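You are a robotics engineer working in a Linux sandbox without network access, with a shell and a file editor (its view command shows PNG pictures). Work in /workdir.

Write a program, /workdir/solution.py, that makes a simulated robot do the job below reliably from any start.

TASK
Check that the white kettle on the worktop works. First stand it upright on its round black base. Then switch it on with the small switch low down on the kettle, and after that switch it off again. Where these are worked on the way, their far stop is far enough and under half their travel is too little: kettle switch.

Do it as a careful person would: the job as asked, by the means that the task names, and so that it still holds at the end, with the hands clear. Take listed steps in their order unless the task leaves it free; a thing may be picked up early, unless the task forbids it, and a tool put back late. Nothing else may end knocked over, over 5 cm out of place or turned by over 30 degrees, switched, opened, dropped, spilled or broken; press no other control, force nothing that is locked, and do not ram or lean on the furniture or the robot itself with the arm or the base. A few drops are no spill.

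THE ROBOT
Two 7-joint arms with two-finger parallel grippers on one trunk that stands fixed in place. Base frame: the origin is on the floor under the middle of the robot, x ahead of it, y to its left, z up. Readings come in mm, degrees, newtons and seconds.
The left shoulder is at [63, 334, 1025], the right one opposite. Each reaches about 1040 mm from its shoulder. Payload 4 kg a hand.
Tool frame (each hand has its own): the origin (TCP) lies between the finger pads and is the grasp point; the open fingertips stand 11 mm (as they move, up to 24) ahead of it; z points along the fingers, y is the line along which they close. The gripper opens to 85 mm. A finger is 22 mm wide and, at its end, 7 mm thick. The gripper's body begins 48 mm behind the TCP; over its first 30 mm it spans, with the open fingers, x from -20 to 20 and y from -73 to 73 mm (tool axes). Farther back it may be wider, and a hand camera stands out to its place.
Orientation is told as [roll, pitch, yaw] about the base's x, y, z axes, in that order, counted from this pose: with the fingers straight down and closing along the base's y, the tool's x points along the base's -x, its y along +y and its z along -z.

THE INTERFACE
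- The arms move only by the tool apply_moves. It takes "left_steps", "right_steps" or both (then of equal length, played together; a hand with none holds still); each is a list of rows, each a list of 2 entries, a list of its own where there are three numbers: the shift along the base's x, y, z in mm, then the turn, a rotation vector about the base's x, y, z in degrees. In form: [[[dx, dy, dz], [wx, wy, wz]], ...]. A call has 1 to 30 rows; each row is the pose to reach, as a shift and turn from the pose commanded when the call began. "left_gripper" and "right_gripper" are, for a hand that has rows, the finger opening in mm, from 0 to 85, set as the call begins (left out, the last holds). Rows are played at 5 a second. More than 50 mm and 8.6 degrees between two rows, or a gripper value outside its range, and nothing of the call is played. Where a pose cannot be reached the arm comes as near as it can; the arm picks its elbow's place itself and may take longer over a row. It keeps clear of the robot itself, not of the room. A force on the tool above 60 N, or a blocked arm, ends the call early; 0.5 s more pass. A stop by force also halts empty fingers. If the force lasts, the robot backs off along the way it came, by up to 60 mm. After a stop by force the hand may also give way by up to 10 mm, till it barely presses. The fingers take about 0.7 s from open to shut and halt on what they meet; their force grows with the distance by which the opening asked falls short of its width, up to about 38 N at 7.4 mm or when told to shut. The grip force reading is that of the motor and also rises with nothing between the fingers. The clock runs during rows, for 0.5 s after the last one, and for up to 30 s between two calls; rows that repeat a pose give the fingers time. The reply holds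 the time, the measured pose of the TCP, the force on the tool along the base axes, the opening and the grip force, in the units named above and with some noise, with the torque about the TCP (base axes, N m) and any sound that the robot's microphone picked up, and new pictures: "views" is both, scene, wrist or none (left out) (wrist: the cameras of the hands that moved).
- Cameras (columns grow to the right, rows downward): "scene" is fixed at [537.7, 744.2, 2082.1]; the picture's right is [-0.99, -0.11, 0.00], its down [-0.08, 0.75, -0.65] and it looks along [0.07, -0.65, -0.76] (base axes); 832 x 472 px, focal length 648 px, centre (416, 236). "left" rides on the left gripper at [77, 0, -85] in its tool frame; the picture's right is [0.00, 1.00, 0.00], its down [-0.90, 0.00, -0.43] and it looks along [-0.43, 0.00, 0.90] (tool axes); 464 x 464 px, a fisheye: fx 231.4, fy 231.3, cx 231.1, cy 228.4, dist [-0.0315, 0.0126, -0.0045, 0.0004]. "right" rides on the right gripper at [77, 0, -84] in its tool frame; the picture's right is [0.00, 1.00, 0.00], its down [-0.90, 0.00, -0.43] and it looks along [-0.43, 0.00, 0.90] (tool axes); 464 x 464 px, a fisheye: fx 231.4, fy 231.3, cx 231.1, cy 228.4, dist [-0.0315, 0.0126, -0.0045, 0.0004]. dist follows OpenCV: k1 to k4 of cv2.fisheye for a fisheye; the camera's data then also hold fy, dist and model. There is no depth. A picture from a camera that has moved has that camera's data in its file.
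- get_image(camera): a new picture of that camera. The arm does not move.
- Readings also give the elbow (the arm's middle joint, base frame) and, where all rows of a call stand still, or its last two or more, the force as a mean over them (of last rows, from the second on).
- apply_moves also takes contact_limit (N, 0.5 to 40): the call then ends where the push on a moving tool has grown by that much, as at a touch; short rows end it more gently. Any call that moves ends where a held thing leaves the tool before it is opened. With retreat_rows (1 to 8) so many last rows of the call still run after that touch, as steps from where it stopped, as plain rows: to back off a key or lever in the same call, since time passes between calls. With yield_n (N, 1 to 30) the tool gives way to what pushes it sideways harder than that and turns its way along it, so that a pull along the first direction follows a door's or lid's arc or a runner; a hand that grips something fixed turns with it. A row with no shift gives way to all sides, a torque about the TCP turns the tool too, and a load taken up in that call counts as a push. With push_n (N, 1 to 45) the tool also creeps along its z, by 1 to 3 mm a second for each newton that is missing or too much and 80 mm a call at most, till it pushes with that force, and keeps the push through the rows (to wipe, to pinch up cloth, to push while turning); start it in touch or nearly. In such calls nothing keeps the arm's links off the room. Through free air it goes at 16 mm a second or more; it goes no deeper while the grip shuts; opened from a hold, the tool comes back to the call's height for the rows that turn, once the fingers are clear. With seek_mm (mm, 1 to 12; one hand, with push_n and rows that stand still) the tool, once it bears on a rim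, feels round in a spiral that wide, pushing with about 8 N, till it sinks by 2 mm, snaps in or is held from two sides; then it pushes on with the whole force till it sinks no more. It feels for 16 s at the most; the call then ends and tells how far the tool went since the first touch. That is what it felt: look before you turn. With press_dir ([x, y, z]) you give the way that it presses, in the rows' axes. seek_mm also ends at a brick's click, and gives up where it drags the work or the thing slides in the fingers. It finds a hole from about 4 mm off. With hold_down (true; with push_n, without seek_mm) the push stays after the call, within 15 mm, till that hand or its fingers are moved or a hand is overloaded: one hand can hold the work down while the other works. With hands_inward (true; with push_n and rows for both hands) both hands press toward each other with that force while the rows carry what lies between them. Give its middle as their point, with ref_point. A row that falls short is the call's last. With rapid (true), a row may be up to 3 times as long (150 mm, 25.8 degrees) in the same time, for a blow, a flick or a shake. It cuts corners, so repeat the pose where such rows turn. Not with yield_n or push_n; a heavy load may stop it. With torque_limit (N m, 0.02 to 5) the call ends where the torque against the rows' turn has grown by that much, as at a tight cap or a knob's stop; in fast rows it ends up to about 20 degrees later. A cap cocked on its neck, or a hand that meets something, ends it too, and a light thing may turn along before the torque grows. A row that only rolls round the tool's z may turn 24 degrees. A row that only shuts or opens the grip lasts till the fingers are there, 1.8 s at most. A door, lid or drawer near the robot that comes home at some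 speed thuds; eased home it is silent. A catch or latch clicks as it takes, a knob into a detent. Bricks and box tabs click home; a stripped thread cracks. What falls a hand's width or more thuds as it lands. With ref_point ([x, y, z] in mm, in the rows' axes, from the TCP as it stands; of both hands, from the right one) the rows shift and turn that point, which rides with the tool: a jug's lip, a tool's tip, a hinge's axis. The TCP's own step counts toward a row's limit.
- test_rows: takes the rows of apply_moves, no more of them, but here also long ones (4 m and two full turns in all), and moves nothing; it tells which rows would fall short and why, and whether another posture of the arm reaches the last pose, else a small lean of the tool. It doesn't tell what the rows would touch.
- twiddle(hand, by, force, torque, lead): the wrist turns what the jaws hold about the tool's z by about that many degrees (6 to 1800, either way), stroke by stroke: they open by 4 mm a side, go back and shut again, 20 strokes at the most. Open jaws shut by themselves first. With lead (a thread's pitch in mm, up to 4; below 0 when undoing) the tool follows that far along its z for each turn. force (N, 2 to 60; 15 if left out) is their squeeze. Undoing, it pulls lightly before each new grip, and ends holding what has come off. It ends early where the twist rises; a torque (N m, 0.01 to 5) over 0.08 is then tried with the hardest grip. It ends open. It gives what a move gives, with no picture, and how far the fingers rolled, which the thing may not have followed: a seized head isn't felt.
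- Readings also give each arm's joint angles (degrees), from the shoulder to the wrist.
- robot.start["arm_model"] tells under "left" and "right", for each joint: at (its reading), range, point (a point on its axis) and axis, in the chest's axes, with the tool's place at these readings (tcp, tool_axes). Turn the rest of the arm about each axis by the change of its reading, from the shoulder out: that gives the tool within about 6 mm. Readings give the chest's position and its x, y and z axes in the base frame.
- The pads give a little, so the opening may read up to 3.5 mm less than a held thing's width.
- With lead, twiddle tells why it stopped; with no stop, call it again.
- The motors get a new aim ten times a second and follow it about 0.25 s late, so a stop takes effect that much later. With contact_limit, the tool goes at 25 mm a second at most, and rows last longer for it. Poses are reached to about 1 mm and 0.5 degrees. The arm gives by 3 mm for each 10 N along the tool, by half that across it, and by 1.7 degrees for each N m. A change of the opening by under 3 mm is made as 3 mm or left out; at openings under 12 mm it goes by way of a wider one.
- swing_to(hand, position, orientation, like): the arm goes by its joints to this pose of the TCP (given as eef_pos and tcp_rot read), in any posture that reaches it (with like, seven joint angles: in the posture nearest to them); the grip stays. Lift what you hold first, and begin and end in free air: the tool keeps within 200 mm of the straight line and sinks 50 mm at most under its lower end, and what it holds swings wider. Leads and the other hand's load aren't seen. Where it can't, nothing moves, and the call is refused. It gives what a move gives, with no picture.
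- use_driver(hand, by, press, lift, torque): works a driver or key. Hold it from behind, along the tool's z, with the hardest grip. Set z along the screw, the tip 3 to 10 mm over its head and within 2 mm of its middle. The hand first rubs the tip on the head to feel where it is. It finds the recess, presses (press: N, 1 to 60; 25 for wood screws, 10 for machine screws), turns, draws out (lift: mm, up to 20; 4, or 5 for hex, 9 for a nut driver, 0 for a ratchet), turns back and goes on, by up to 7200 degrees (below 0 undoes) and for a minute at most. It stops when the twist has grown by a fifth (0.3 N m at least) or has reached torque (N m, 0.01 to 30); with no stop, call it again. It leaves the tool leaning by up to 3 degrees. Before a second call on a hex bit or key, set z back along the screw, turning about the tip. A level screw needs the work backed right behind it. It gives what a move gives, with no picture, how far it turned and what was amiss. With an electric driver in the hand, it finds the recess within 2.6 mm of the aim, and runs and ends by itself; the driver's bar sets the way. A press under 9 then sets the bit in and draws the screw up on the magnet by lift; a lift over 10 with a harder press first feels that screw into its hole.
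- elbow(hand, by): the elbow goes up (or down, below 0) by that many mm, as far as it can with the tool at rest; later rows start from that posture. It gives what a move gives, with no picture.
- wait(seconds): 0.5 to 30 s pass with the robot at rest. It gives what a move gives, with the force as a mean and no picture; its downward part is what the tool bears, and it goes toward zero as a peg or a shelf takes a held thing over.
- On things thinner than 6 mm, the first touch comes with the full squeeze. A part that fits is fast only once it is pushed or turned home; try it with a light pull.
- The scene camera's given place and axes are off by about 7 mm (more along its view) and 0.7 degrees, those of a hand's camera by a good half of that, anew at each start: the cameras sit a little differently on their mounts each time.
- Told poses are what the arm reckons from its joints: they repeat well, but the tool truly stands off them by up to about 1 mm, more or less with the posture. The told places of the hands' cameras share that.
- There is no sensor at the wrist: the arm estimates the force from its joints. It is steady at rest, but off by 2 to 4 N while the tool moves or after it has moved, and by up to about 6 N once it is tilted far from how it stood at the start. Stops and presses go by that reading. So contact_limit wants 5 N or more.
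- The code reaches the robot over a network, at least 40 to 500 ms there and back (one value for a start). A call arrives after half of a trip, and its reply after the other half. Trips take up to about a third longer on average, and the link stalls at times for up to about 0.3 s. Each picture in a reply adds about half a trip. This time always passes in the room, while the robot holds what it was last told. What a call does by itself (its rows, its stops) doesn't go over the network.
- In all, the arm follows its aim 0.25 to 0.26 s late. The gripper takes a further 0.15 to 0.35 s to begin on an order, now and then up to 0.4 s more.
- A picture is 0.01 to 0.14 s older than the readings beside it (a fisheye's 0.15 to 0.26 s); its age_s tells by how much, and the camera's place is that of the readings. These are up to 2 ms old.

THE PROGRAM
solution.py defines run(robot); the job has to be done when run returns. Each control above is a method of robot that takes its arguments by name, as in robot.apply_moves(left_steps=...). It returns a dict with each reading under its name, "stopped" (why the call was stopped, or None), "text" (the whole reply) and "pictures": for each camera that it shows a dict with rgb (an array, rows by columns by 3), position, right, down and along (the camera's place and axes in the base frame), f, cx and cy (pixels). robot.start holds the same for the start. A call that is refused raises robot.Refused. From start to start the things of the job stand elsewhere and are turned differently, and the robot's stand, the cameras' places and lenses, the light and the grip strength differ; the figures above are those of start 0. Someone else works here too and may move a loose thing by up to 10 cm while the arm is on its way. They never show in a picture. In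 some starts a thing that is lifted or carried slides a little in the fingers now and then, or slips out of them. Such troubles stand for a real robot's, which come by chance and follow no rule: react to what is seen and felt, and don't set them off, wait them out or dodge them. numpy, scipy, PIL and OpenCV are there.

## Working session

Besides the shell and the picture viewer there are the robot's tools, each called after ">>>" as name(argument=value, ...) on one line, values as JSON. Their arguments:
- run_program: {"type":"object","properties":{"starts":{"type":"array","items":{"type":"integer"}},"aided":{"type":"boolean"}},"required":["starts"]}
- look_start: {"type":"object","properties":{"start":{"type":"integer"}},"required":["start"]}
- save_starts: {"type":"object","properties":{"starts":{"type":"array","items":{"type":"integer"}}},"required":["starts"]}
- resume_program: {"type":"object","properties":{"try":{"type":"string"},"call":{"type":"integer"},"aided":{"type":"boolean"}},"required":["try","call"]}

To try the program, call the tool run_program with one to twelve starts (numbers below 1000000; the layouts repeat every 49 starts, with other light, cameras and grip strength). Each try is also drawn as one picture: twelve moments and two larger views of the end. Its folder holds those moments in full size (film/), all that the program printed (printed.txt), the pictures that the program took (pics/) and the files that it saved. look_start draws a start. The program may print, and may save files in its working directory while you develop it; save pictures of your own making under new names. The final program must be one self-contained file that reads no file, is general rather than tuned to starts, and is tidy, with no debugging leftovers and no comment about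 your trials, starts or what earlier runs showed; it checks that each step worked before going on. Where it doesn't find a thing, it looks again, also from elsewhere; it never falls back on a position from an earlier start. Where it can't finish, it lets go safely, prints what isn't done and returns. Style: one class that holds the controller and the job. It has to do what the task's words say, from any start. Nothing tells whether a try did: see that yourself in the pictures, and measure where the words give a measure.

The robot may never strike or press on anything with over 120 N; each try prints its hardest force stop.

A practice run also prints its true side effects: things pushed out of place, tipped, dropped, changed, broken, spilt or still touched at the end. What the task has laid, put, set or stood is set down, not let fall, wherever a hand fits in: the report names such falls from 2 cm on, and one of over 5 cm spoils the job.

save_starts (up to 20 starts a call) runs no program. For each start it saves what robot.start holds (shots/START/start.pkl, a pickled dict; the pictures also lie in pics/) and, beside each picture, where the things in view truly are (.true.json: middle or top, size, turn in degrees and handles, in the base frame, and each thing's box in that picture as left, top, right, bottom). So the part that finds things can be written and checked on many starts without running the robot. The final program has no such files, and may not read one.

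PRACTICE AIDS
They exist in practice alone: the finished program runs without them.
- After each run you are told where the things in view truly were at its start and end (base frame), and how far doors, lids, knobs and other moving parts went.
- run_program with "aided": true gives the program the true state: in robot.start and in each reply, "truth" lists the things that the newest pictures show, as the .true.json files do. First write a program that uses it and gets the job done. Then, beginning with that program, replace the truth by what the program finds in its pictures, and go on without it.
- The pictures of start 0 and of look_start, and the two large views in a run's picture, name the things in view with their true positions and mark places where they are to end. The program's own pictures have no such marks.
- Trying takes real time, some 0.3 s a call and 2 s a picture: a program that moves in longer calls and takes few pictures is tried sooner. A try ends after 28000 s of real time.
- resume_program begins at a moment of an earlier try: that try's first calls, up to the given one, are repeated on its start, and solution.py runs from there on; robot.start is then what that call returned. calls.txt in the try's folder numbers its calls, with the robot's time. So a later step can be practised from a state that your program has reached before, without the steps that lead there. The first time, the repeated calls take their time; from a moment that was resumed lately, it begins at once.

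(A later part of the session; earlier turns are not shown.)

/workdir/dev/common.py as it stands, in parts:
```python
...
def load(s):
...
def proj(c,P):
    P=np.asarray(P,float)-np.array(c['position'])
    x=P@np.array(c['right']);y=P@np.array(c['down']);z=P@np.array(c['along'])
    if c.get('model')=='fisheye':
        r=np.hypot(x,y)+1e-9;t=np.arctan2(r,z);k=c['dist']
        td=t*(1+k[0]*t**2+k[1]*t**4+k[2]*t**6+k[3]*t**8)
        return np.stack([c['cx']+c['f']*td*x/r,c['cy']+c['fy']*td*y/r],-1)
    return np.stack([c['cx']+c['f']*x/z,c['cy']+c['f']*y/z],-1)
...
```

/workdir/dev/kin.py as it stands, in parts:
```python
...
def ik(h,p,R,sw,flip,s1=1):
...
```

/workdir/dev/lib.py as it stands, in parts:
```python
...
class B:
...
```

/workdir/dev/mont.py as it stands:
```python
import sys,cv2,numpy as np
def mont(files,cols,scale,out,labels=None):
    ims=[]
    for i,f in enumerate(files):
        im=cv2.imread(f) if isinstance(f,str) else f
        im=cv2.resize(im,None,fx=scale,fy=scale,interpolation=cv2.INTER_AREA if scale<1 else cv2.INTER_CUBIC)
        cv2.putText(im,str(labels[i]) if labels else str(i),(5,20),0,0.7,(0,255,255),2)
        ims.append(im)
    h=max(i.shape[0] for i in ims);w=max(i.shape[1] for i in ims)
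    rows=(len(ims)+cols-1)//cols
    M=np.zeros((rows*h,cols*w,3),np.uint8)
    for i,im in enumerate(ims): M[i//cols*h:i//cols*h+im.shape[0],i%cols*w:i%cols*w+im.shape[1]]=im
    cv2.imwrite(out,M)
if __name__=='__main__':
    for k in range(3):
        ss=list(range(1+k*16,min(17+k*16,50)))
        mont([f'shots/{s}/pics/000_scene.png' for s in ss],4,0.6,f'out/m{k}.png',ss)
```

View /workdir/out/a.png

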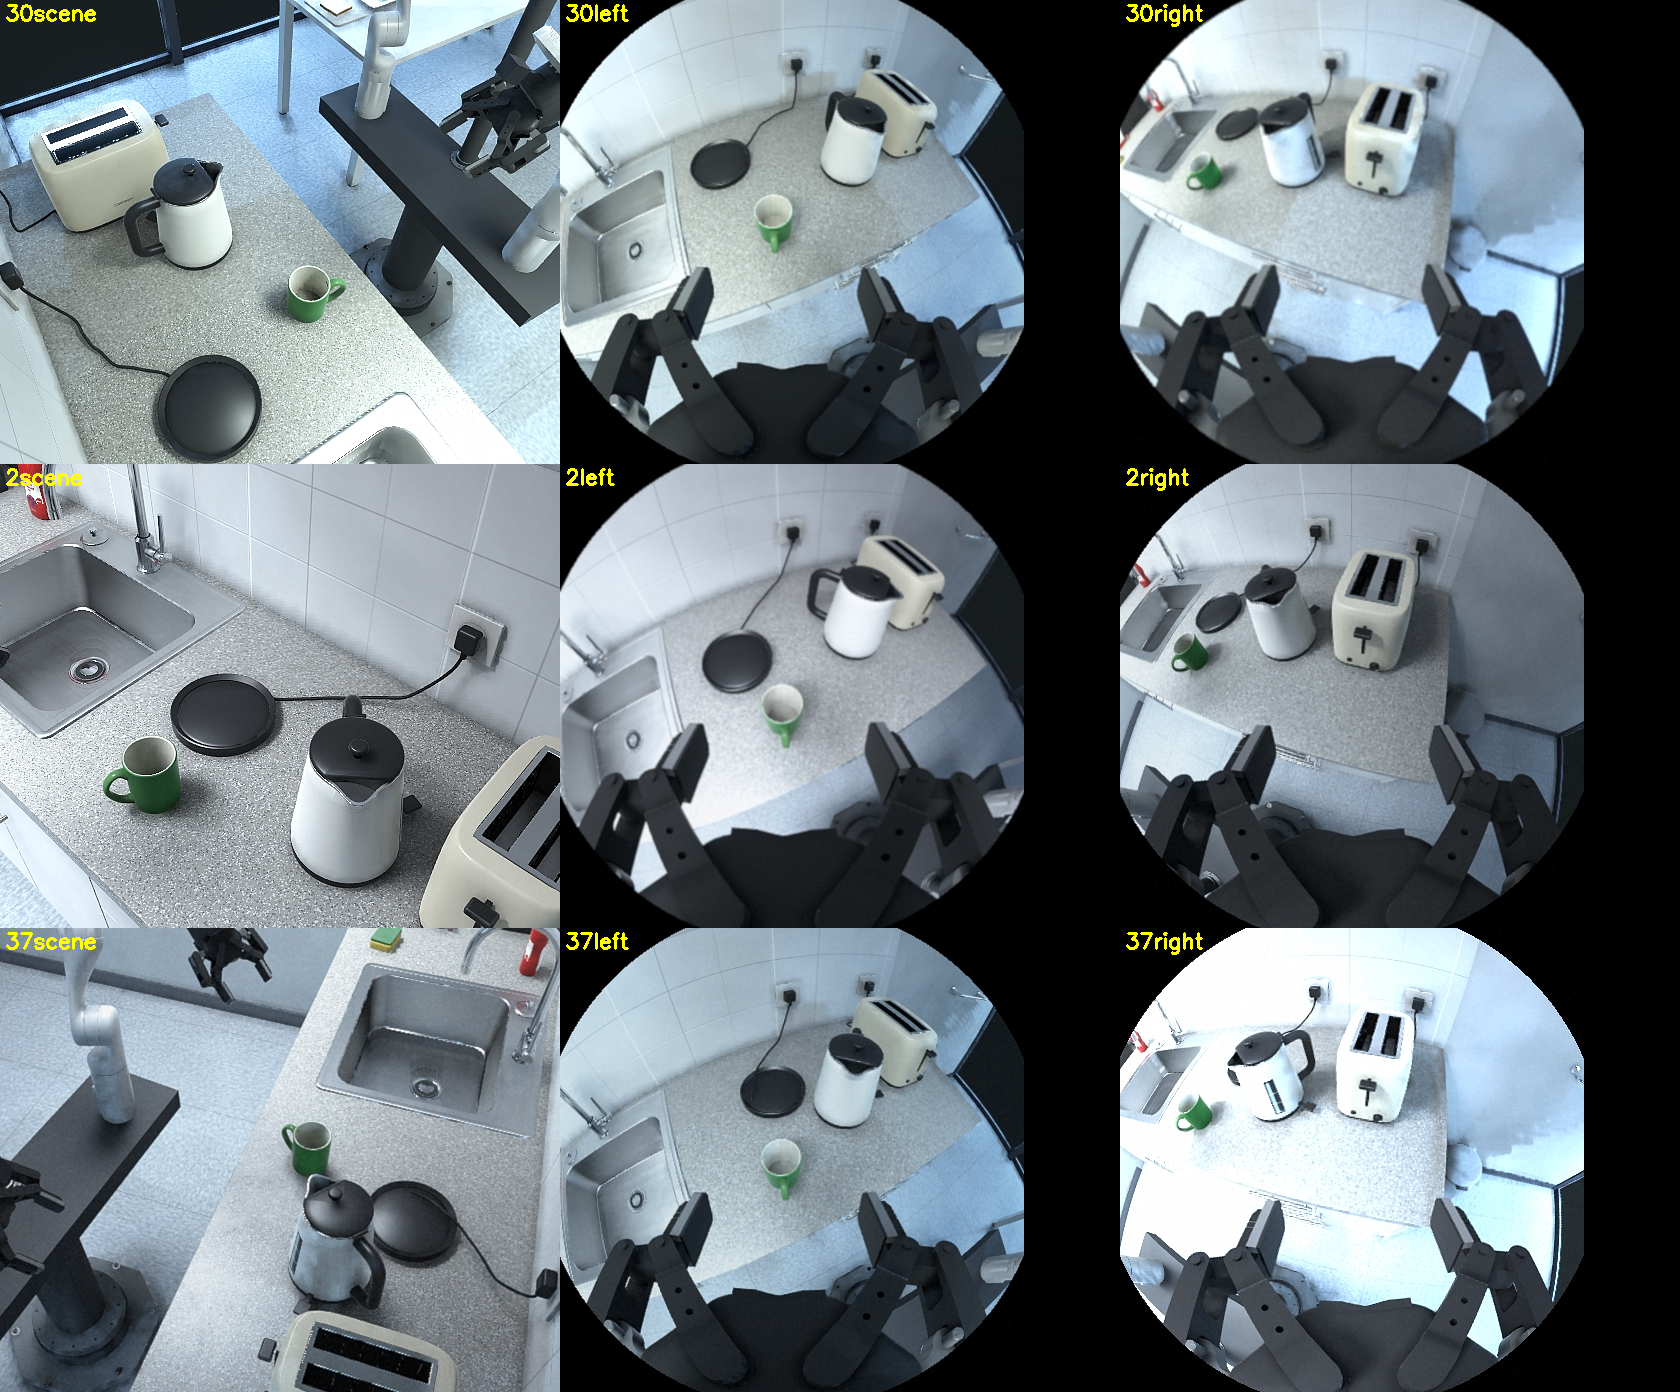

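View /workdir/out/b.png

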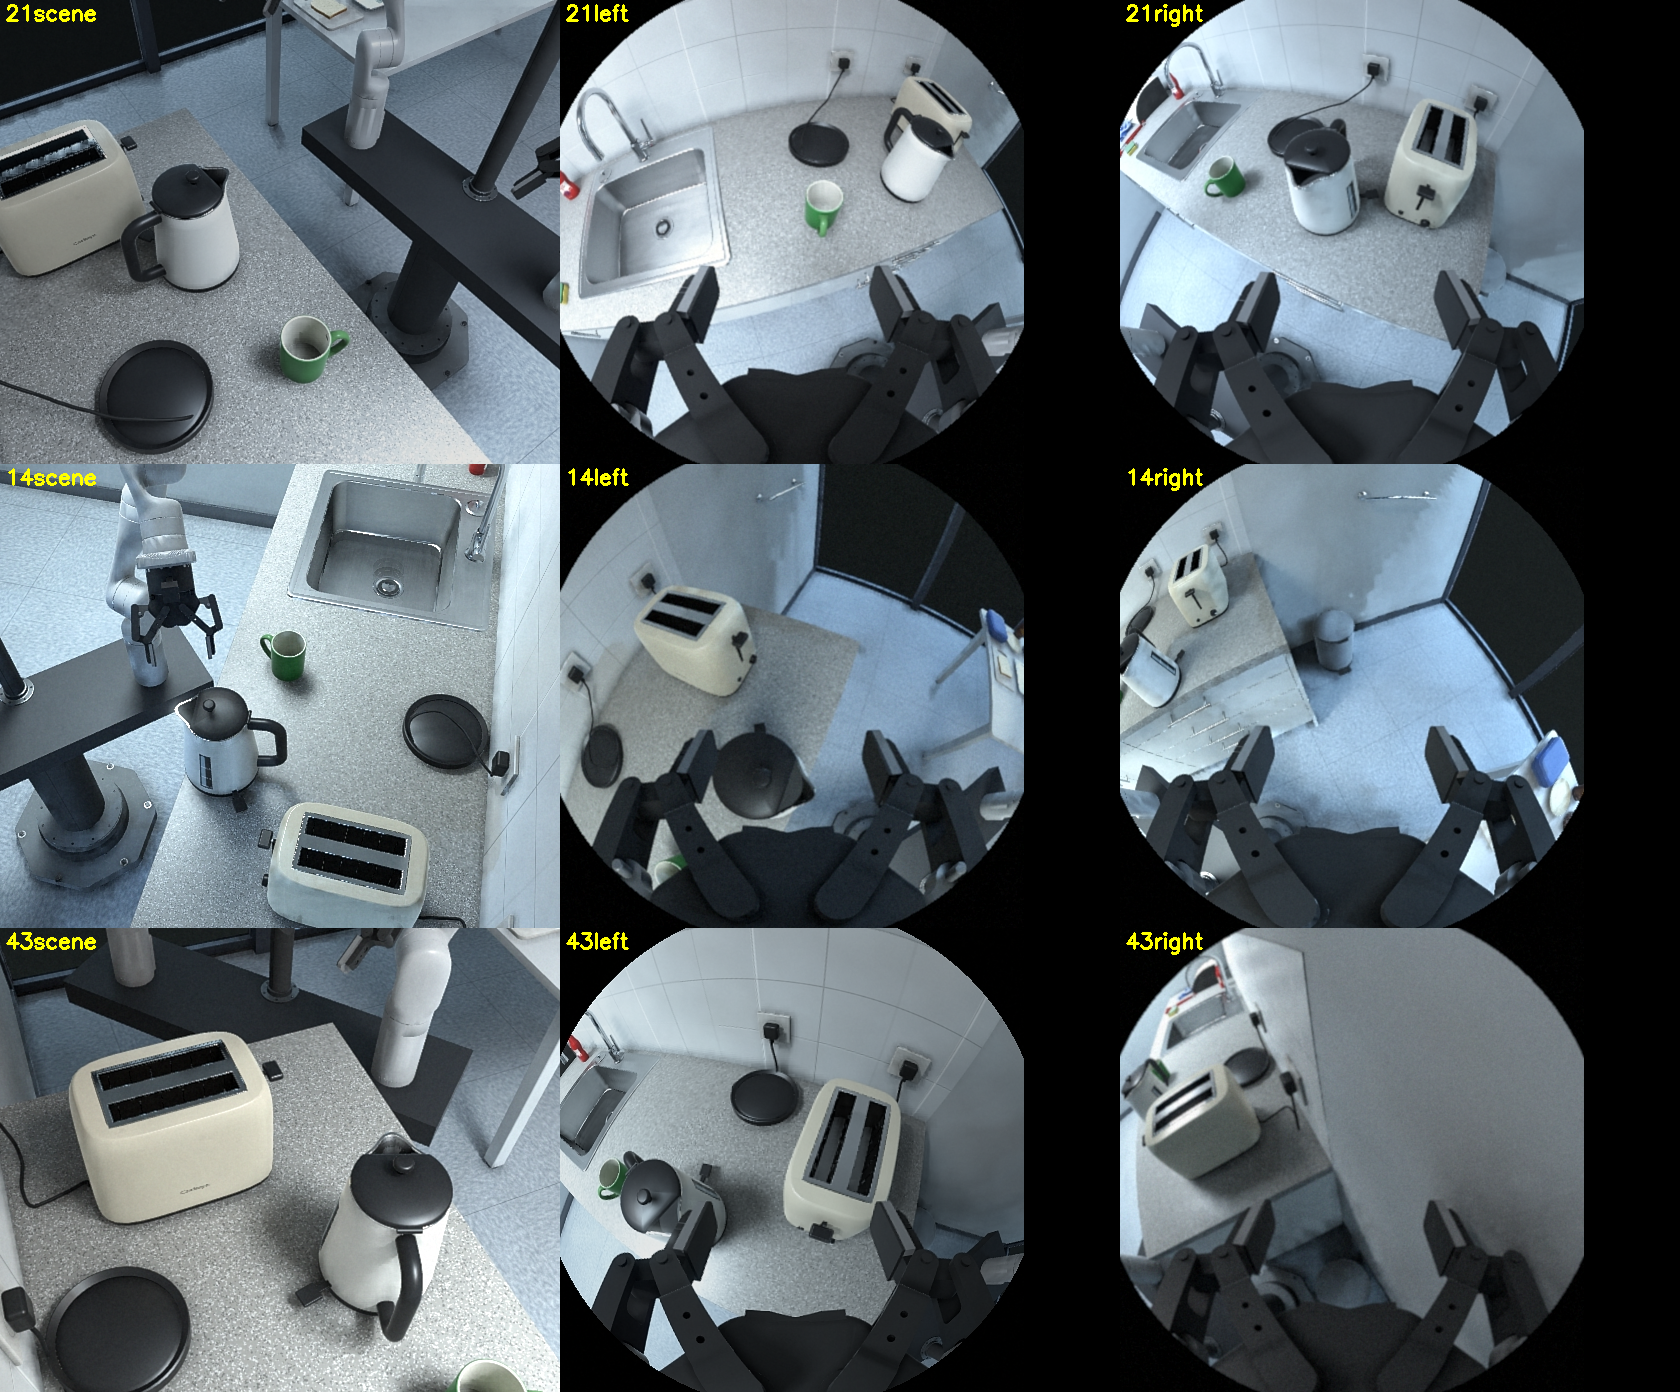

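```bash
cd /workdir; cat > /tmp/v.py <<'E'
import pickle,sys
sys.path.insert(0,'dev')
from common import *
ims=[];lab=[]
for s,cams in ((43,(4,5)),(30,(5,)),(21,(5,)),(14,(4,5))):
    S=pickle.load(open(f'runs/010_start{s}/shots.pkl','rb'))
    for i in cams:
        c,p,T,r=S[i]
        print(s,[ (k,v.get('centre'),v.get('yaw'),v.get('axis')) for k,v in T.items() if 'toaster' in k])
        U,V=np.meshgrid(np.arange(900,-900,-3.),np.arange(1400,-100,-3.))
        uv=proj(p,np.stack([V,U,0*U+910],-1)).astype(np.float32)
        im=cv2.remap(p['rgb'][...,::-1].copy(),uv[...,0],uv[...,1],cv2.INTER_CUBIC)
        for x in range(0,1400,200): cv2.line(im,(0,(1400-x)//3),(600,(1400-x)//3),(0,0,255),1); cv2.putText(im,str(x),(0,(1400-x)//3),0,0.4,(0,255,255))
        for y in range(-800,900,200): cv2.line(im,((900-y)//3,0),((900-y)//3,500),(0,0,255),1); cv2.putText(im,str(y),((900-y)//3,495),0,0.4,(0,255,255))
        ims.append(im);lab.append(f'{s}{c}')
mont(ims,3,1,'out/a.png',lab)
E
python3 /tmp/v.py
```

```text
43 [('toaster lever', [562.0, 168.0, 1036.0], None, [0.0, 0.0, -1.0]), ('toaster', [586.0, 148.0, 1005.0], -131.0, None), ('toaster plug', [713.0, -79.0, 1080.0], -131.0, None), ('toaster browning dial', [460.0, 217.0, 948.0], None, [0.76, -0.65, 0.0]), ('toaster cord', [710.0, -31.0, 944.0], None, None)]
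43 [('toaster lever', [562.0, 168.0, 1036.0], None, [0.0, 0.0, -1.0]), ('toaster', [586.0, 148.0, 1005.0], -131.0, None), ('toaster plug', [713.0, -79.0, 1080.0], -131.0, None), ('toaster browning dial', [460.0, 217.0, 948.0], None, [0.76, -0.65, 0.0]), ('toaster cord', [710.0, -31.0, 944.0], None, None)]
30 []
21 [('toaster browning dial', [715.0, -372.0, 948.0], None, [1.0, -0.07, 0.0]), ('toaster lever', [826.0, -350.0, 1036.0], None, [0.0, 0.0, -1.0])]
14 [('toaster lever', [815.0, 382.0, 1036.0], None, [0.0, 0.0, -1.0]), ('toaster browning dial', [761.0, 282.0, 948.0], None, [0.69, 0.72, 0.0])]
14 [('toaster lever', [815.0, 382.0, 1036.0], None, [0.0, 0.0, -1.0]), ('toaster browning dial', [761.0, 282.0, 948.0], None, [0.69, 0.72, 0.0])]
```

View /workdir/out/a.png

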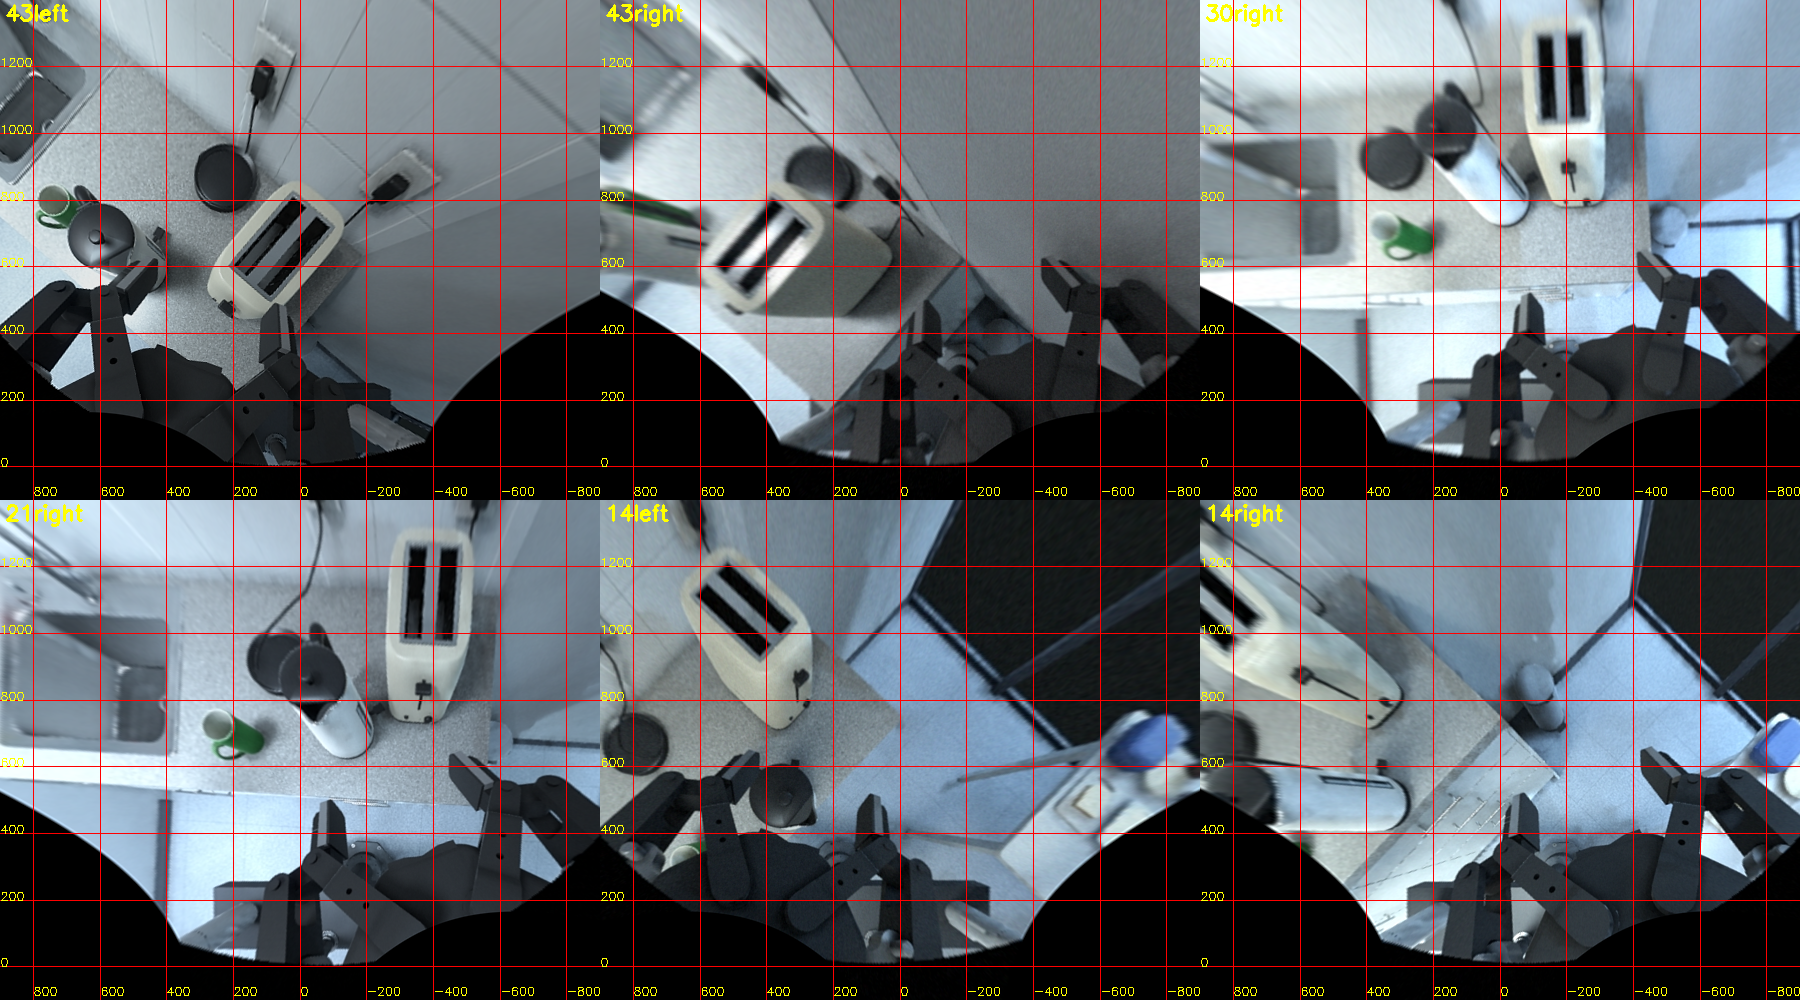

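```bash
mkdir -p /workdir/src; cd /workdir; cat > src/geo.py <<'E'
"""Stand the kettle on its base, switch it on, and switch it off again.

Lengths are in mm, angles in degrees, and a pose is a 4x4 matrix in the robot's base frame.
"""
import warnings

import cv2
import numpy as np
from scipy.spatial.transform import Rotation

HANDS = ('left', 'right')
UP = np.array([0., 0., 1.])

# The arms.
SHOULDER = {'left': np.array([60., 330., 1025.]), 'right': np.array([60., -330., 1025.])}
JOINT_SIGN = {'left': np.array([-1, 1, 1, 1, 1, 1, 1]), 'right': np.array([1, 1, -1, 1, -1, 1, -1])}
UPPER_ARM, FOREARM, WRIST_TO_TCP = 420.8, 314.4, 309.5
WRIST_LIMITS = np.array([175., 117., 175.])
POSTURES = np.array([(swivel, flip) for swivel in (0, -20, 20, -40, 40) for flip in (1, -1)])
TOOL_DOWN = np.diag([-1., 1., -1.])

# The things. The kettle's frame lies in the middle of its foot, with x toward the handle.
WORKTOP = 910.
SEAT = 16.
HANDLE = np.array([(58, 0, 180), (100, 0, 180), (114, 0, 173), (121, 0, 156), (125, 0, 75),
                   (120, 0, 57), (105, 0, 48), (72, 0, 48)], float)
HANDLE_RADIUS = 12.
SWITCH_BEARING, SWITCH_PIVOT, SWITCH_TRAVEL = -60., (72., 0., 22.), 14.


# ---------------------------------------------------------------- poses

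def unit(v):
    return v / (np.linalg.norm(v, axis=-1, keepdims=True) + 1e-12)


def wrap(angle):
    return (np.asarray(angle) + 180) % 360 - 180


def shift(x=0., y=0., z=0.):
    """Translations; the arguments may be arrays."""
    xyz = np.stack(np.broadcast_arrays(x, y, z), -1)
    T = np.tile(np.eye(4), xyz.shape[:-1] + (1, 1))
    T[..., :3, 3] = xyz
    return T


def spin(rotvec):
    """Rotations by rotation vectors."""
    rotvec = np.asarray(rotvec, float)
    T = np.tile(np.eye(4), rotvec.shape[:-1] + (1, 1))
    R = Rotation.from_rotvec(rotvec.reshape(-1, 3), degrees=True).as_matrix()
    T[..., :3, :3] = R.reshape(rotvec.shape[:-1] + (3, 3))
    return T


def turn(axis, angle):
    """Rotations about the x, y or z axis."""
    return spin(np.asarray(angle, float)[..., None] * np.eye(3)['xyz'.index(axis)])


def aim(bearing, dip):
    """The tool pointing along a bearing and down by dip, with its camera on top."""
    return turn('z', bearing) @ turn('y', np.asarray(dip) - 90.) @ turn('x', 180.)


def standing(x, y, yaw=0., height=0.):
    return shift(x, y, WORKTOP + height) @ turn('z', yaw)


def yaw_of(T):
    return np.degrees(np.arctan2(T[..., 1, 0], T[..., 0, 0]))


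def tilt_of(T):
    return np.degrees(np.arccos(np.clip(T[..., 2, 2], -1, 1)))


def place(T, points):
    """Points of the frame T in its parent frame."""
    return points @ np.swapaxes(T[..., :3, :3], -1, -2) + T[..., None, :3, 3]


def local(T, points):
    """Points of the parent frame in the frame T."""
    return (points - T[:3, 3]) @ T[:3, :3]


def offset(A, B):
    """The shift and the rotation vector that lead from pose A to pose B."""
    turned = Rotation.from_matrix(B[:3, :3] @ A[:3, :3].T).as_rotvec(degrees=True)
    return B[:3, 3] - A[:3, 3], turned


def line(A, B, step=25., angle=6.):
    """Evenly spaced poses from A (left out) to B."""
    moved, turned = offset(A, B)
    count = max(1, int(np.ceil(max(np.linalg.norm(moved) / step, np.linalg.norm(turned) / angle))))
    share = np.arange(1, count + 1)[:, None] / count
    T = spin(share * turned) @ A
    T[:, :3, 3] = A[:3, 3] + share * moved
    return T


def route(poses, step=25., angle=6.):
    """Evenly spaced poses through a list of poses, the first included."""
    return np.concatenate([[poses[0]]] + [line(A, B, step, angle) for A, B in zip(poses, poses[1:])])


# ---------------------------------------------------------------- the robot's body

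def euler_zyz(M, sign):
    middle = sign * np.arccos(np.clip(M[..., 2, 2], -1, 1))
    return np.degrees(np.stack([np.arctan2(sign * M[..., 1, 2], sign * M[..., 0, 2]), middle,
                                np.arctan2(sign * M[..., 2, 1], -sign * M[..., 2, 0])], -1))


def solve_arm(hand, T, swivel, flip):
    """Joint angles, elbow and wrist for tool poses, with the elbow swung from upright by swivel."""
    wrist = T[..., :3, 3] - WRIST_TO_TCP * T[..., :3, 2]
    span = np.linalg.norm(wrist - SHOULDER[hand], axis=-1, keepdims=True)
    along = (wrist - SHOULDER[hand]) / span
    span = np.clip(span, UPPER_ARM - FOREARM + 1, UPPER_ARM + FOREARM - 0.01)
    ahead = (UPPER_ARM ** 2 - FOREARM ** 2 + span ** 2) / (2 * span)
    up = unit(UP - along[..., 2:] * along)
    swivel = np.radians(swivel)
    out = np.cos(swivel) * up + np.sin(swivel) * np.cross(along, up)
    elbow = ahead * along + np.sqrt(UPPER_ARM ** 2 - ahead ** 2) * out
    upper, fore = unit(elbow), unit(span * along - elbow)
    hinge = unit(np.cross(upper, fore))
    upper_axes = np.stack([np.cross(hinge, upper), hinge, upper], -1)
    fore_axes = np.stack([np.cross(hinge, fore), hinge, fore], -1)
    first, second = euler_zyz(upper_axes, 1), euler_zyz(upper_axes, -1)
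    joints = np.concatenate([
        np.where(abs(first[..., 2:]) < 90, first, second),
        np.degrees(np.arccos((upper * fore).sum(-1, keepdims=True))),
        euler_zyz(np.swapaxes(fore_axes, -1, -2) @ T[..., :3, :3] * [-1, -1, 1], flip)], -1)
    return joints * JOINT_SIGN[hand], SHOULDER[hand] + elbow, wrist


def joint_room(joints):
    """How many degrees the elbow and the wrist keep from the ends of their travel."""
    wrist = (WRIST_LIMITS - abs(joints[..., 4:])).min(-1)
    return np.minimum(wrist, np.minimum(joints[..., 3] - 6, 146 - joints[..., 3]))


def hand_balls(gap):
    """Spheres (x, y, z, radius) that cover the hand, in the tool frame."""
    half = gap / 2
    out = np.sqrt(57.5 ** 2 - (half - 5.5) ** 2) - 44
    finger = [(x, half + 5, out + z, 6) for x in (-5, 5) for z in (5, -7, -19)]
    finger += [(x, half + 7.5, out - 33.5, 6.5) for x in (-13, 13)]
    finger += [(x, half / 2 + 10, out / 2 - 55, 7) for x in (-13, 13)]
    finger += [(0, half + 20, out - 40, 14), (0, half / 2 + 40, out - 62, 15), (0, 52, -82, 20),
               (0, 18, -86, 23), (80, 8, -98, 27), (60, 25, -150, 33)]
    finger = np.array(finger)
    middle = [(0, 0, -112, 40), (-42, 0, -100, 25), (0, 0, -150, 46), (0, 0, -190, 46),
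              (0, 0, -230, 46), (0, 0, -270, 48), (0, 0, -WRIST_TO_TCP, 54)]
    return np.concatenate([finger, finger * [1, -1, 1, 1], middle])


# ---------------------------------------------------------------- distances to the things

def box_distance(p, centre, half):
    d = abs(p - centre) - half
    return np.linalg.norm(np.maximum(d, 0), axis=-1) + np.minimum(d.max(-1), 0)


def can_distance(p, x, radius, top, taper=0.):
    side = np.hypot(p[..., 0] - x, p[..., 1]) - radius + taper * np.clip(p[..., 2], 0, top)
    above = np.maximum(p[..., 2] - top, -p[..., 2])
    return np.hypot(np.maximum(side, 0), np.maximum(above, 0)) + np.minimum(np.maximum(side, above), 0)


def tube_distance(p, chain, radius):
    nearest = np.inf
    for a, b in zip(np.asarray(chain, float), np.asarray(chain, float)[1:]):
        share = np.clip((p - a) @ (b - a) / ((b - a) @ (b - a)), 0, 1)
        nearest = np.minimum(nearest, np.linalg.norm(p - a - share[..., None] * (b - a), axis=-1))
    return nearest - radius


def kettle_distance(p):
    paddle = box_distance(local(turn('z', SWITCH_BEARING), p), (100, 0, 19), (22, 13, 8))
    return np.minimum.reduce([
        can_distance(p, 0, 78, 206, 0.09), can_distance(p, -15, 13, 231), paddle,
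        tube_distance(p, [(-50, 0, 165), (-68, 0, 188)], 14), tube_distance(p, HANDLE, HANDLE_RADIUS)])


def toaster_distance(p):
    return np.minimum(box_distance(p, (0, 0, 85), (115, 65, 85)) - 20,
                      box_distance(p, (-145, 0, 100), (20, 22, 75)))


DISTANCE = {'kettle': kettle_distance, 'toaster': toaster_distance,
            'base': lambda p: can_distance(p, 0, 90, 23),
            'mug': lambda p: np.minimum(can_distance(p, 0, 42, 96), box_distance(p, (58, 0, 55), (20, 8, 35))),
            'wall': lambda p: -p[..., 0],
            'worktop': lambda p: p[..., 2]}


def clearance(things, T, balls):
    """How far the spheres of a frame at the poses T keep from the things."""
    points = place(T, balls[:, :3])
    room = np.full(T.shape[:-2], 500.)
    for name, pose in things.items():
        room = np.minimum(room, (DISTANCE[name](local(pose, points)) - balls[:, 3]).min(-1))
    return room


def kettle_balls():
    """Spheres that cover the kettle's outline."""
    ring = [(r * np.cos(a), r * np.sin(a), z, 10) for r, z in ((68, 10), (62, 80), (56, 150), (52, 195))
            for a in np.radians(np.arange(0, 360, 22.5))]
    paddle = place(turn('z', SWITCH_BEARING), np.array([(115, -8, 22), (115, 8, 22), (98, 0, 22)]))
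    bar = np.concatenate([HANDLE[1:-1], np.linspace(HANDLE[3], HANDLE[4], 5)[1:-1]])
    return np.concatenate([ring, [(*p, 7) for p in paddle], [(*p, HANDLE_RADIUS) for p in bar], [(-68, 0, 188, 14)]])


KETTLE_BALLS = kettle_balls()
E
cat > dev/truth.py <<'E'
def truth_world(T):
    W={}
    if 'kettle' in T:
        k=T['kettle']; a=np.radians(k['yaw'])
        W['kettle']=standing(k['centre'][0]-31*np.cos(a),k['centre'][1]-31*np.sin(a),k['yaw'],k['centre'][2]-1008)
    if 'kettle base' in T: W['base']=standing(*T['kettle base']['top'][:2])
    elif 'base body' in T: W['base']=standing(*T['base body']['centre'][:2])
    if 'mug' in T:
        k=T['mug']; a=np.radians(k['yaw'])
        W['mug']=standing(k['centre'][0]-19*np.cos(a),k['centre'][1]-19*np.sin(a),k['yaw'])
    if 'toaster' in T: W['toaster']=standing(*T['toaster']['centre'][:2],T['toaster']['yaw']+90)
    elif 'toaster browning dial' in T:
        d=T['toaster browning dial']; yaw=np.degrees(np.arctan2(d['axis'][1],d['axis'][0]))
        W['toaster']=standing(*d['centre'][:2],yaw)@shift(141,30,0)
    elif 'toaster lever' in T:
        d=T['toaster lever']; h=np.array(d['handles'][0]);c=np.array(d['centre']); yaw=np.degrees(np.arctan2(*(c-h)[1::-1]))
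        W['toaster']=standing(*c[:2],yaw)@shift(31,0,0)
    return W
E
cat > /tmp/v.py <<'E'
import sys; sys.path.insert(0,'dev')
from common import load
exec(open('src/geo.py').read()); exec(open('dev/truth.py').read())
import lib,kin
print(np.allclose(aim(33,21)[:3,:3],lib.aim(33,21)))
T=shift(700,100,1100)@aim(33,21)
print(solve_arm('left',T,20,1)[0],kin.ik('left',T[:3,3],T[:3,:3],20,1)[0])
for s in range(49):
    d,T=load(s); W=truth_world(T)
    print(s,[k for k in T if 'toaster' in k],'toaster' in W and (W['toaster'][:2,3].round(),yaw_of(W['toaster']).round()), 'gap',{k:int(clearance({k:v},W['kettle'],KETTLE_BALLS)) for k,v in W.items() if k!='kettle'}, T.get('toaster lever',{}).get('handles'),T.get('toaster lever',{}).get('centre')) if s in(0,7,21,40,43,19,30) else print(s,'toaster' in W,end='; ')
E
python3 /tmp/v.py
```

```text
True
[  59.42496812   42.75099698   28.53990814   75.36749352   58.42524799
   57.31284018 -104.59168308] [  59.42496812   42.75099698   28.53990814   75.36749352   58.42524799
   57.31284018 -104.59168308]
0 ['toaster browning dial'] (array([ 821., -404.]), np.float64(-5.0)) gap {'base': 343, 'mug': 181, 'toaster': 86} None None
1 True; 2 False; 3 True; 4 True; 5 False; 6 False; 7 ['toaster browning dial'] (array([ 807., -357.]), np.float64(-2.0)) gap {'base': 309, 'mug': 270, 'toaster': 63} None None
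8 False; 9 False; 10 True; 11 False; 12 False; 13 True; 14 False; 15 True; 16 False; 17 True; 18 False; 19 [] False gap {'base': -8, 'mug': 115} None None
20 False; 21 ['toaster browning dial'] (array([ 858., -352.]), np.float64(-4.0)) gap {'base': 105, 'mug': 165, 'toaster': 10} None None
22 False; 23 False; 24 False; 25 True; 26 False; 27 False; 28 True; 29 False; 30 [] False gap {'base': 197, 'mug': 163} None None
31 True; 32 False; 33 False; 34 True; 35 True; 36 True; 37 False; 38 False; 39 True; 40 ['toaster browning dial', 'toaster lever', 'toaster'] (array([ 808., -349.]), np.float64(-3.0)) gap {'base': 162, 'mug': 212, 'toaster': 68} [[658.0, -341.0, 1073.0]] [777.0, -347.0, 1036.0]
41 True; 42 False; 43 ['toaster lever', 'toaster', 'toaster plug', 'toaster browning dial', 'toaster cord'] (array([586., 148.]), np.float64(-41.0)) gap {'base': 145, 'toaster': 113} [[472.0, 246.0, 1073.0]] [562.0, 168.0, 1036.0]
44 False; 45 False; 46 True; 47 False; 48 True; 
```

```bash
cd /workdir; cat > /tmp/v.py <<'E'
import sys,time; sys.path.insert(0,'dev')
from common import load
exec(open('src/geo.py').read()); exec(open('dev/truth.py').read())
def fam():
    G=[];N=[]
    for r,z in ((86,180),(96,180),(106,178),(113,173)):
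        for al in range(0,151,10):
            for be in range(-90,91,15):
                for roll in (0,180):
                    G.append(shift(r,0,z)@turn('x',be)@aim(180,al)@turn('z',roll)); N.append((r,al,be,roll))
    G=np.array(G);N=np.array(N)
    K={'kettle':np.eye(4)}
    ok=clearance(K,G,hand_balls(50))>2
    ok&=clearance(K,G@shift(z=-20),hand_balls(50))>2
    b=hand_balls(24); 
    p=place(G,b[:,:3]); ok&=(np.minimum(can_distance(p,0,78,206,0.09),can_distance(p,-15,13,231))-b[:,3]).min(-1)>1
    return G[ok],N[ok]
G,N=fam(); print(len(G))
for r in (86,96,106,113):
  for roll in (0,180):
    m=(N[:,0]==r)&(N[:,3]==roll)
    print(r,roll,{be:(int(N[m&(N[:,2]==be),1].min()),int(N[m&(N[:,2]==be),1].max())) for be in (0,30,45,60,75,90) if (m&(N[:,2]==be)).any()})
for s,toast in ((30,(907,-220)),(37,(880,-270)),(2,(880,-250)),(21,(858,-352)),(42,(850,-350))):
    d,T=load(s); W=truth_world(T); W.setdefault('toaster',standing(*toast)); K=W.pop('kettle'); W['worktop']=standing(0,0)
    dy=np.arange(-180,181,10)
    P=K@turn('z',dy)[:,None]@G[None]
    free=clearance(W,P,hand_balls(50))>10
    kf=clearance({k:v for k,v in W.items() if k!='worktop'},K@turn('z',dy),KETTLE_BALLS)
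    print(s,K[:2,3].round(),yaw_of(K).round(),kf.round().astype(int))
    for h in HANDS:
        room=np.array([joint_room(solve_arm(h,P,*po)[0]) for po in POSTURES])
        ok=(room>8)&free
        for sg in (1,-1):
            run=np.cumprod(ok[:,18::sg],1).sum(1).max(0)
            i=np.argsort(-run)[:4]
            print('  ',h,sg,[(tuple(map(int,N[j])),int(run[j]-1)*10) for j in i],(run>0).sum())
E
python3 /tmp/v.py
```

```text
585
86 0 {0: (0, 100), 30: (50, 100), 45: (50, 90), 60: (60, 90), 75: (60, 90), 90: (70, 90)}
86 180 {0: (0, 110), 30: (50, 100), 45: (50, 100), 60: (60, 100), 75: (60, 100), 90: (70, 90)}
96 0 {0: (0, 100), 30: (0, 100), 45: (30, 90), 60: (40, 90), 75: (60, 90), 90: (90, 90)}
96 180 {0: (0, 110), 30: (0, 120), 45: (30, 100), 60: (40, 90), 75: (60, 90), 90: (90, 90)}
106 0 {0: (0, 100), 30: (0, 100), 45: (20, 60)}
106 180 {0: (0, 110), 30: (0, 120), 45: (20, 60)}
113 0 {0: (0, 100), 30: (0, 70)}
113 180 {0: (0, 120), 30: (0, 70)}
30 [800.  -6.] 4.0 [51 52 51 52 51 49 27  7 -7 -8 -4  3 13 12  7  7  8 14 22 34 48 52 51 52
 51 51 49 49 51 51 52 51 52 51 51 51 51]
   left 1 [((86, 0, 0, 0), -10), ((86, 0, 0, 180), -10), ((86, 10, -15, 0), -10), ((86, 10, -15, 180), -10)] 0
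   left -1 [((86, 0, 0, 0), -10), ((86, 0, 0, 180), -10), ((86, 10, -15, 0), -10), ((86, 10, -15, 180), -10)] 0
   right 1 [((86, 0, 0, 0), -10), ((86, 0, 0, 180), -10), ((86, 10, -15, 0), -10), ((86, 10, -15, 180), -10)] 0
   right -1 [((86, 0, 0, 0), -10), ((86, 0, 0, 180), -10), ((86, 10, -15, 0), -10), ((86, 10, -15, 180), -10)] 0
37 [762.  36.] -34.0 [ 4 22 25 26 26 25 26 25 27 25 26 25 26 26 25 26 25 27 25 26 25 26 26 25
 24 16 13 13 13 15  7 -8 -8 -8 -8 -8  4]
   left 1 [((86, 0, 0, 0), -10), ((86, 0, 0, 180), -10), ((86, 10, -15, 0), -10), ((86, 10, -15, 180), -10)] 0
   left -1 [((86, 0, 0, 0), -10), ((86, 0, 0, 180), -10), ((86, 10, -15, 0), -10), ((86, 10, -15, 180), -10)] 0
   right 1 [((96, 120, 30, 180), 20), ((86, 100, 60, 180), 20), ((96, 100, 45, 180), 10), ((106, 120, 30, 180), 10)] 16
   right -1 [((96, 80, 60, 0), 110), ((86, 80, 60, 180), 110), ((86, 80, 60, 0), 110), ((86, 90, 75, 0), 100)] 16
2 [760.   2.] 44.0 [90 85 64 46 34 31 34 41 52 53 46 45 47 52 61 72 86 91 90 90 90 90 88 87
 89 90 91 90 90 90 90 90 90 91 90 91 90]
   left 1 [((86, 60, -75, 0), 130), ((96, 60, -75, 0), 130), ((86, 70, -90, 180), 120), ((86, 70, -90, 0), 120)] 54
   left -1 [((96, 120, -30, 180), 40), ((86, 100, -75, 180), 40), ((106, 120, -30, 180), 30), ((96, 90, -90, 180), 30)] 54
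   right 1 [((86, 0, 0, 0), -10), ((86, 0, 0, 180), -10), ((86, 10, -15, 0), -10), ((86, 10, -15, 180), -10)] 0
   right -1 [((86, 0, 0, 0), -10), ((86, 0, 0, 180), -10), ((86, 10, -15, 0), -10), ((86, 10, -15, 180), -10)] 0
21 [ 699. -140.] 2.0 [50 50 49 51 49 51 49 50 36 14 -4 -9  2 16 33 17  6  5 11 23 37 51 49 51
 49 50 50 50 48 47 50 49 51 49 50 50 50]
   left 1 [((86, 100, -60, 180), 110), ((86, 100, -75, 180), 100), ((113, 90, -15, 180), -10), ((113, 90, 0, 0), -10)] 2
   left -1 [((86, 100, -75, 180), 0), ((86, 100, -60, 180), 0), ((113, 90, -15, 180), -10), ((113, 90, 0, 0), -10)] 2
   right 1 [((96, 120, -30, 180), 150), ((113, 120, -15, 180), 140), ((106, 120, -15, 180), 140), ((113, 120, 0, 180), 80)] 12
   right -1 [((96, 110, 30, 180), 140), ((96, 110, 15, 180), 120), ((96, 120, 30, 180), 120), ((86, 110, 15, 180), 120)] 12
42 [542. -33.] -11.0 [109 126 127 129 127 128 127 128 128 127 128 127 129 127 128 127 128 128
 127 128 127 129 127 110  92  78  70  69  75  88  98  88  83  83  86  95
 109]
   left 1 [((96, 80, -60, 180), 170), ((86, 80, -60, 0), 170), ((96, 80, -75, 0), 170), ((96, 80, -60, 0), 170)] 71
   left -1 [((113, 110, 15, 180), 180), ((106, 110, 15, 180), 180), ((106, 120, 30, 180), 180), ((96, 110, 15, 180), 180)] 71
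   right 1 [((113, 120, -15, 180), 180), ((106, 100, 0, 180), 180), ((106, 100, 0, 0), 180), ((96, 100, 0, 0), 180)] 117
   right -1 [((106, 90, 15, 0), 180), ((106, 90, 15, 180), 180), ((106, 100, 0, 0), 180), ((106, 100, 0, 180), 180)] 117
```

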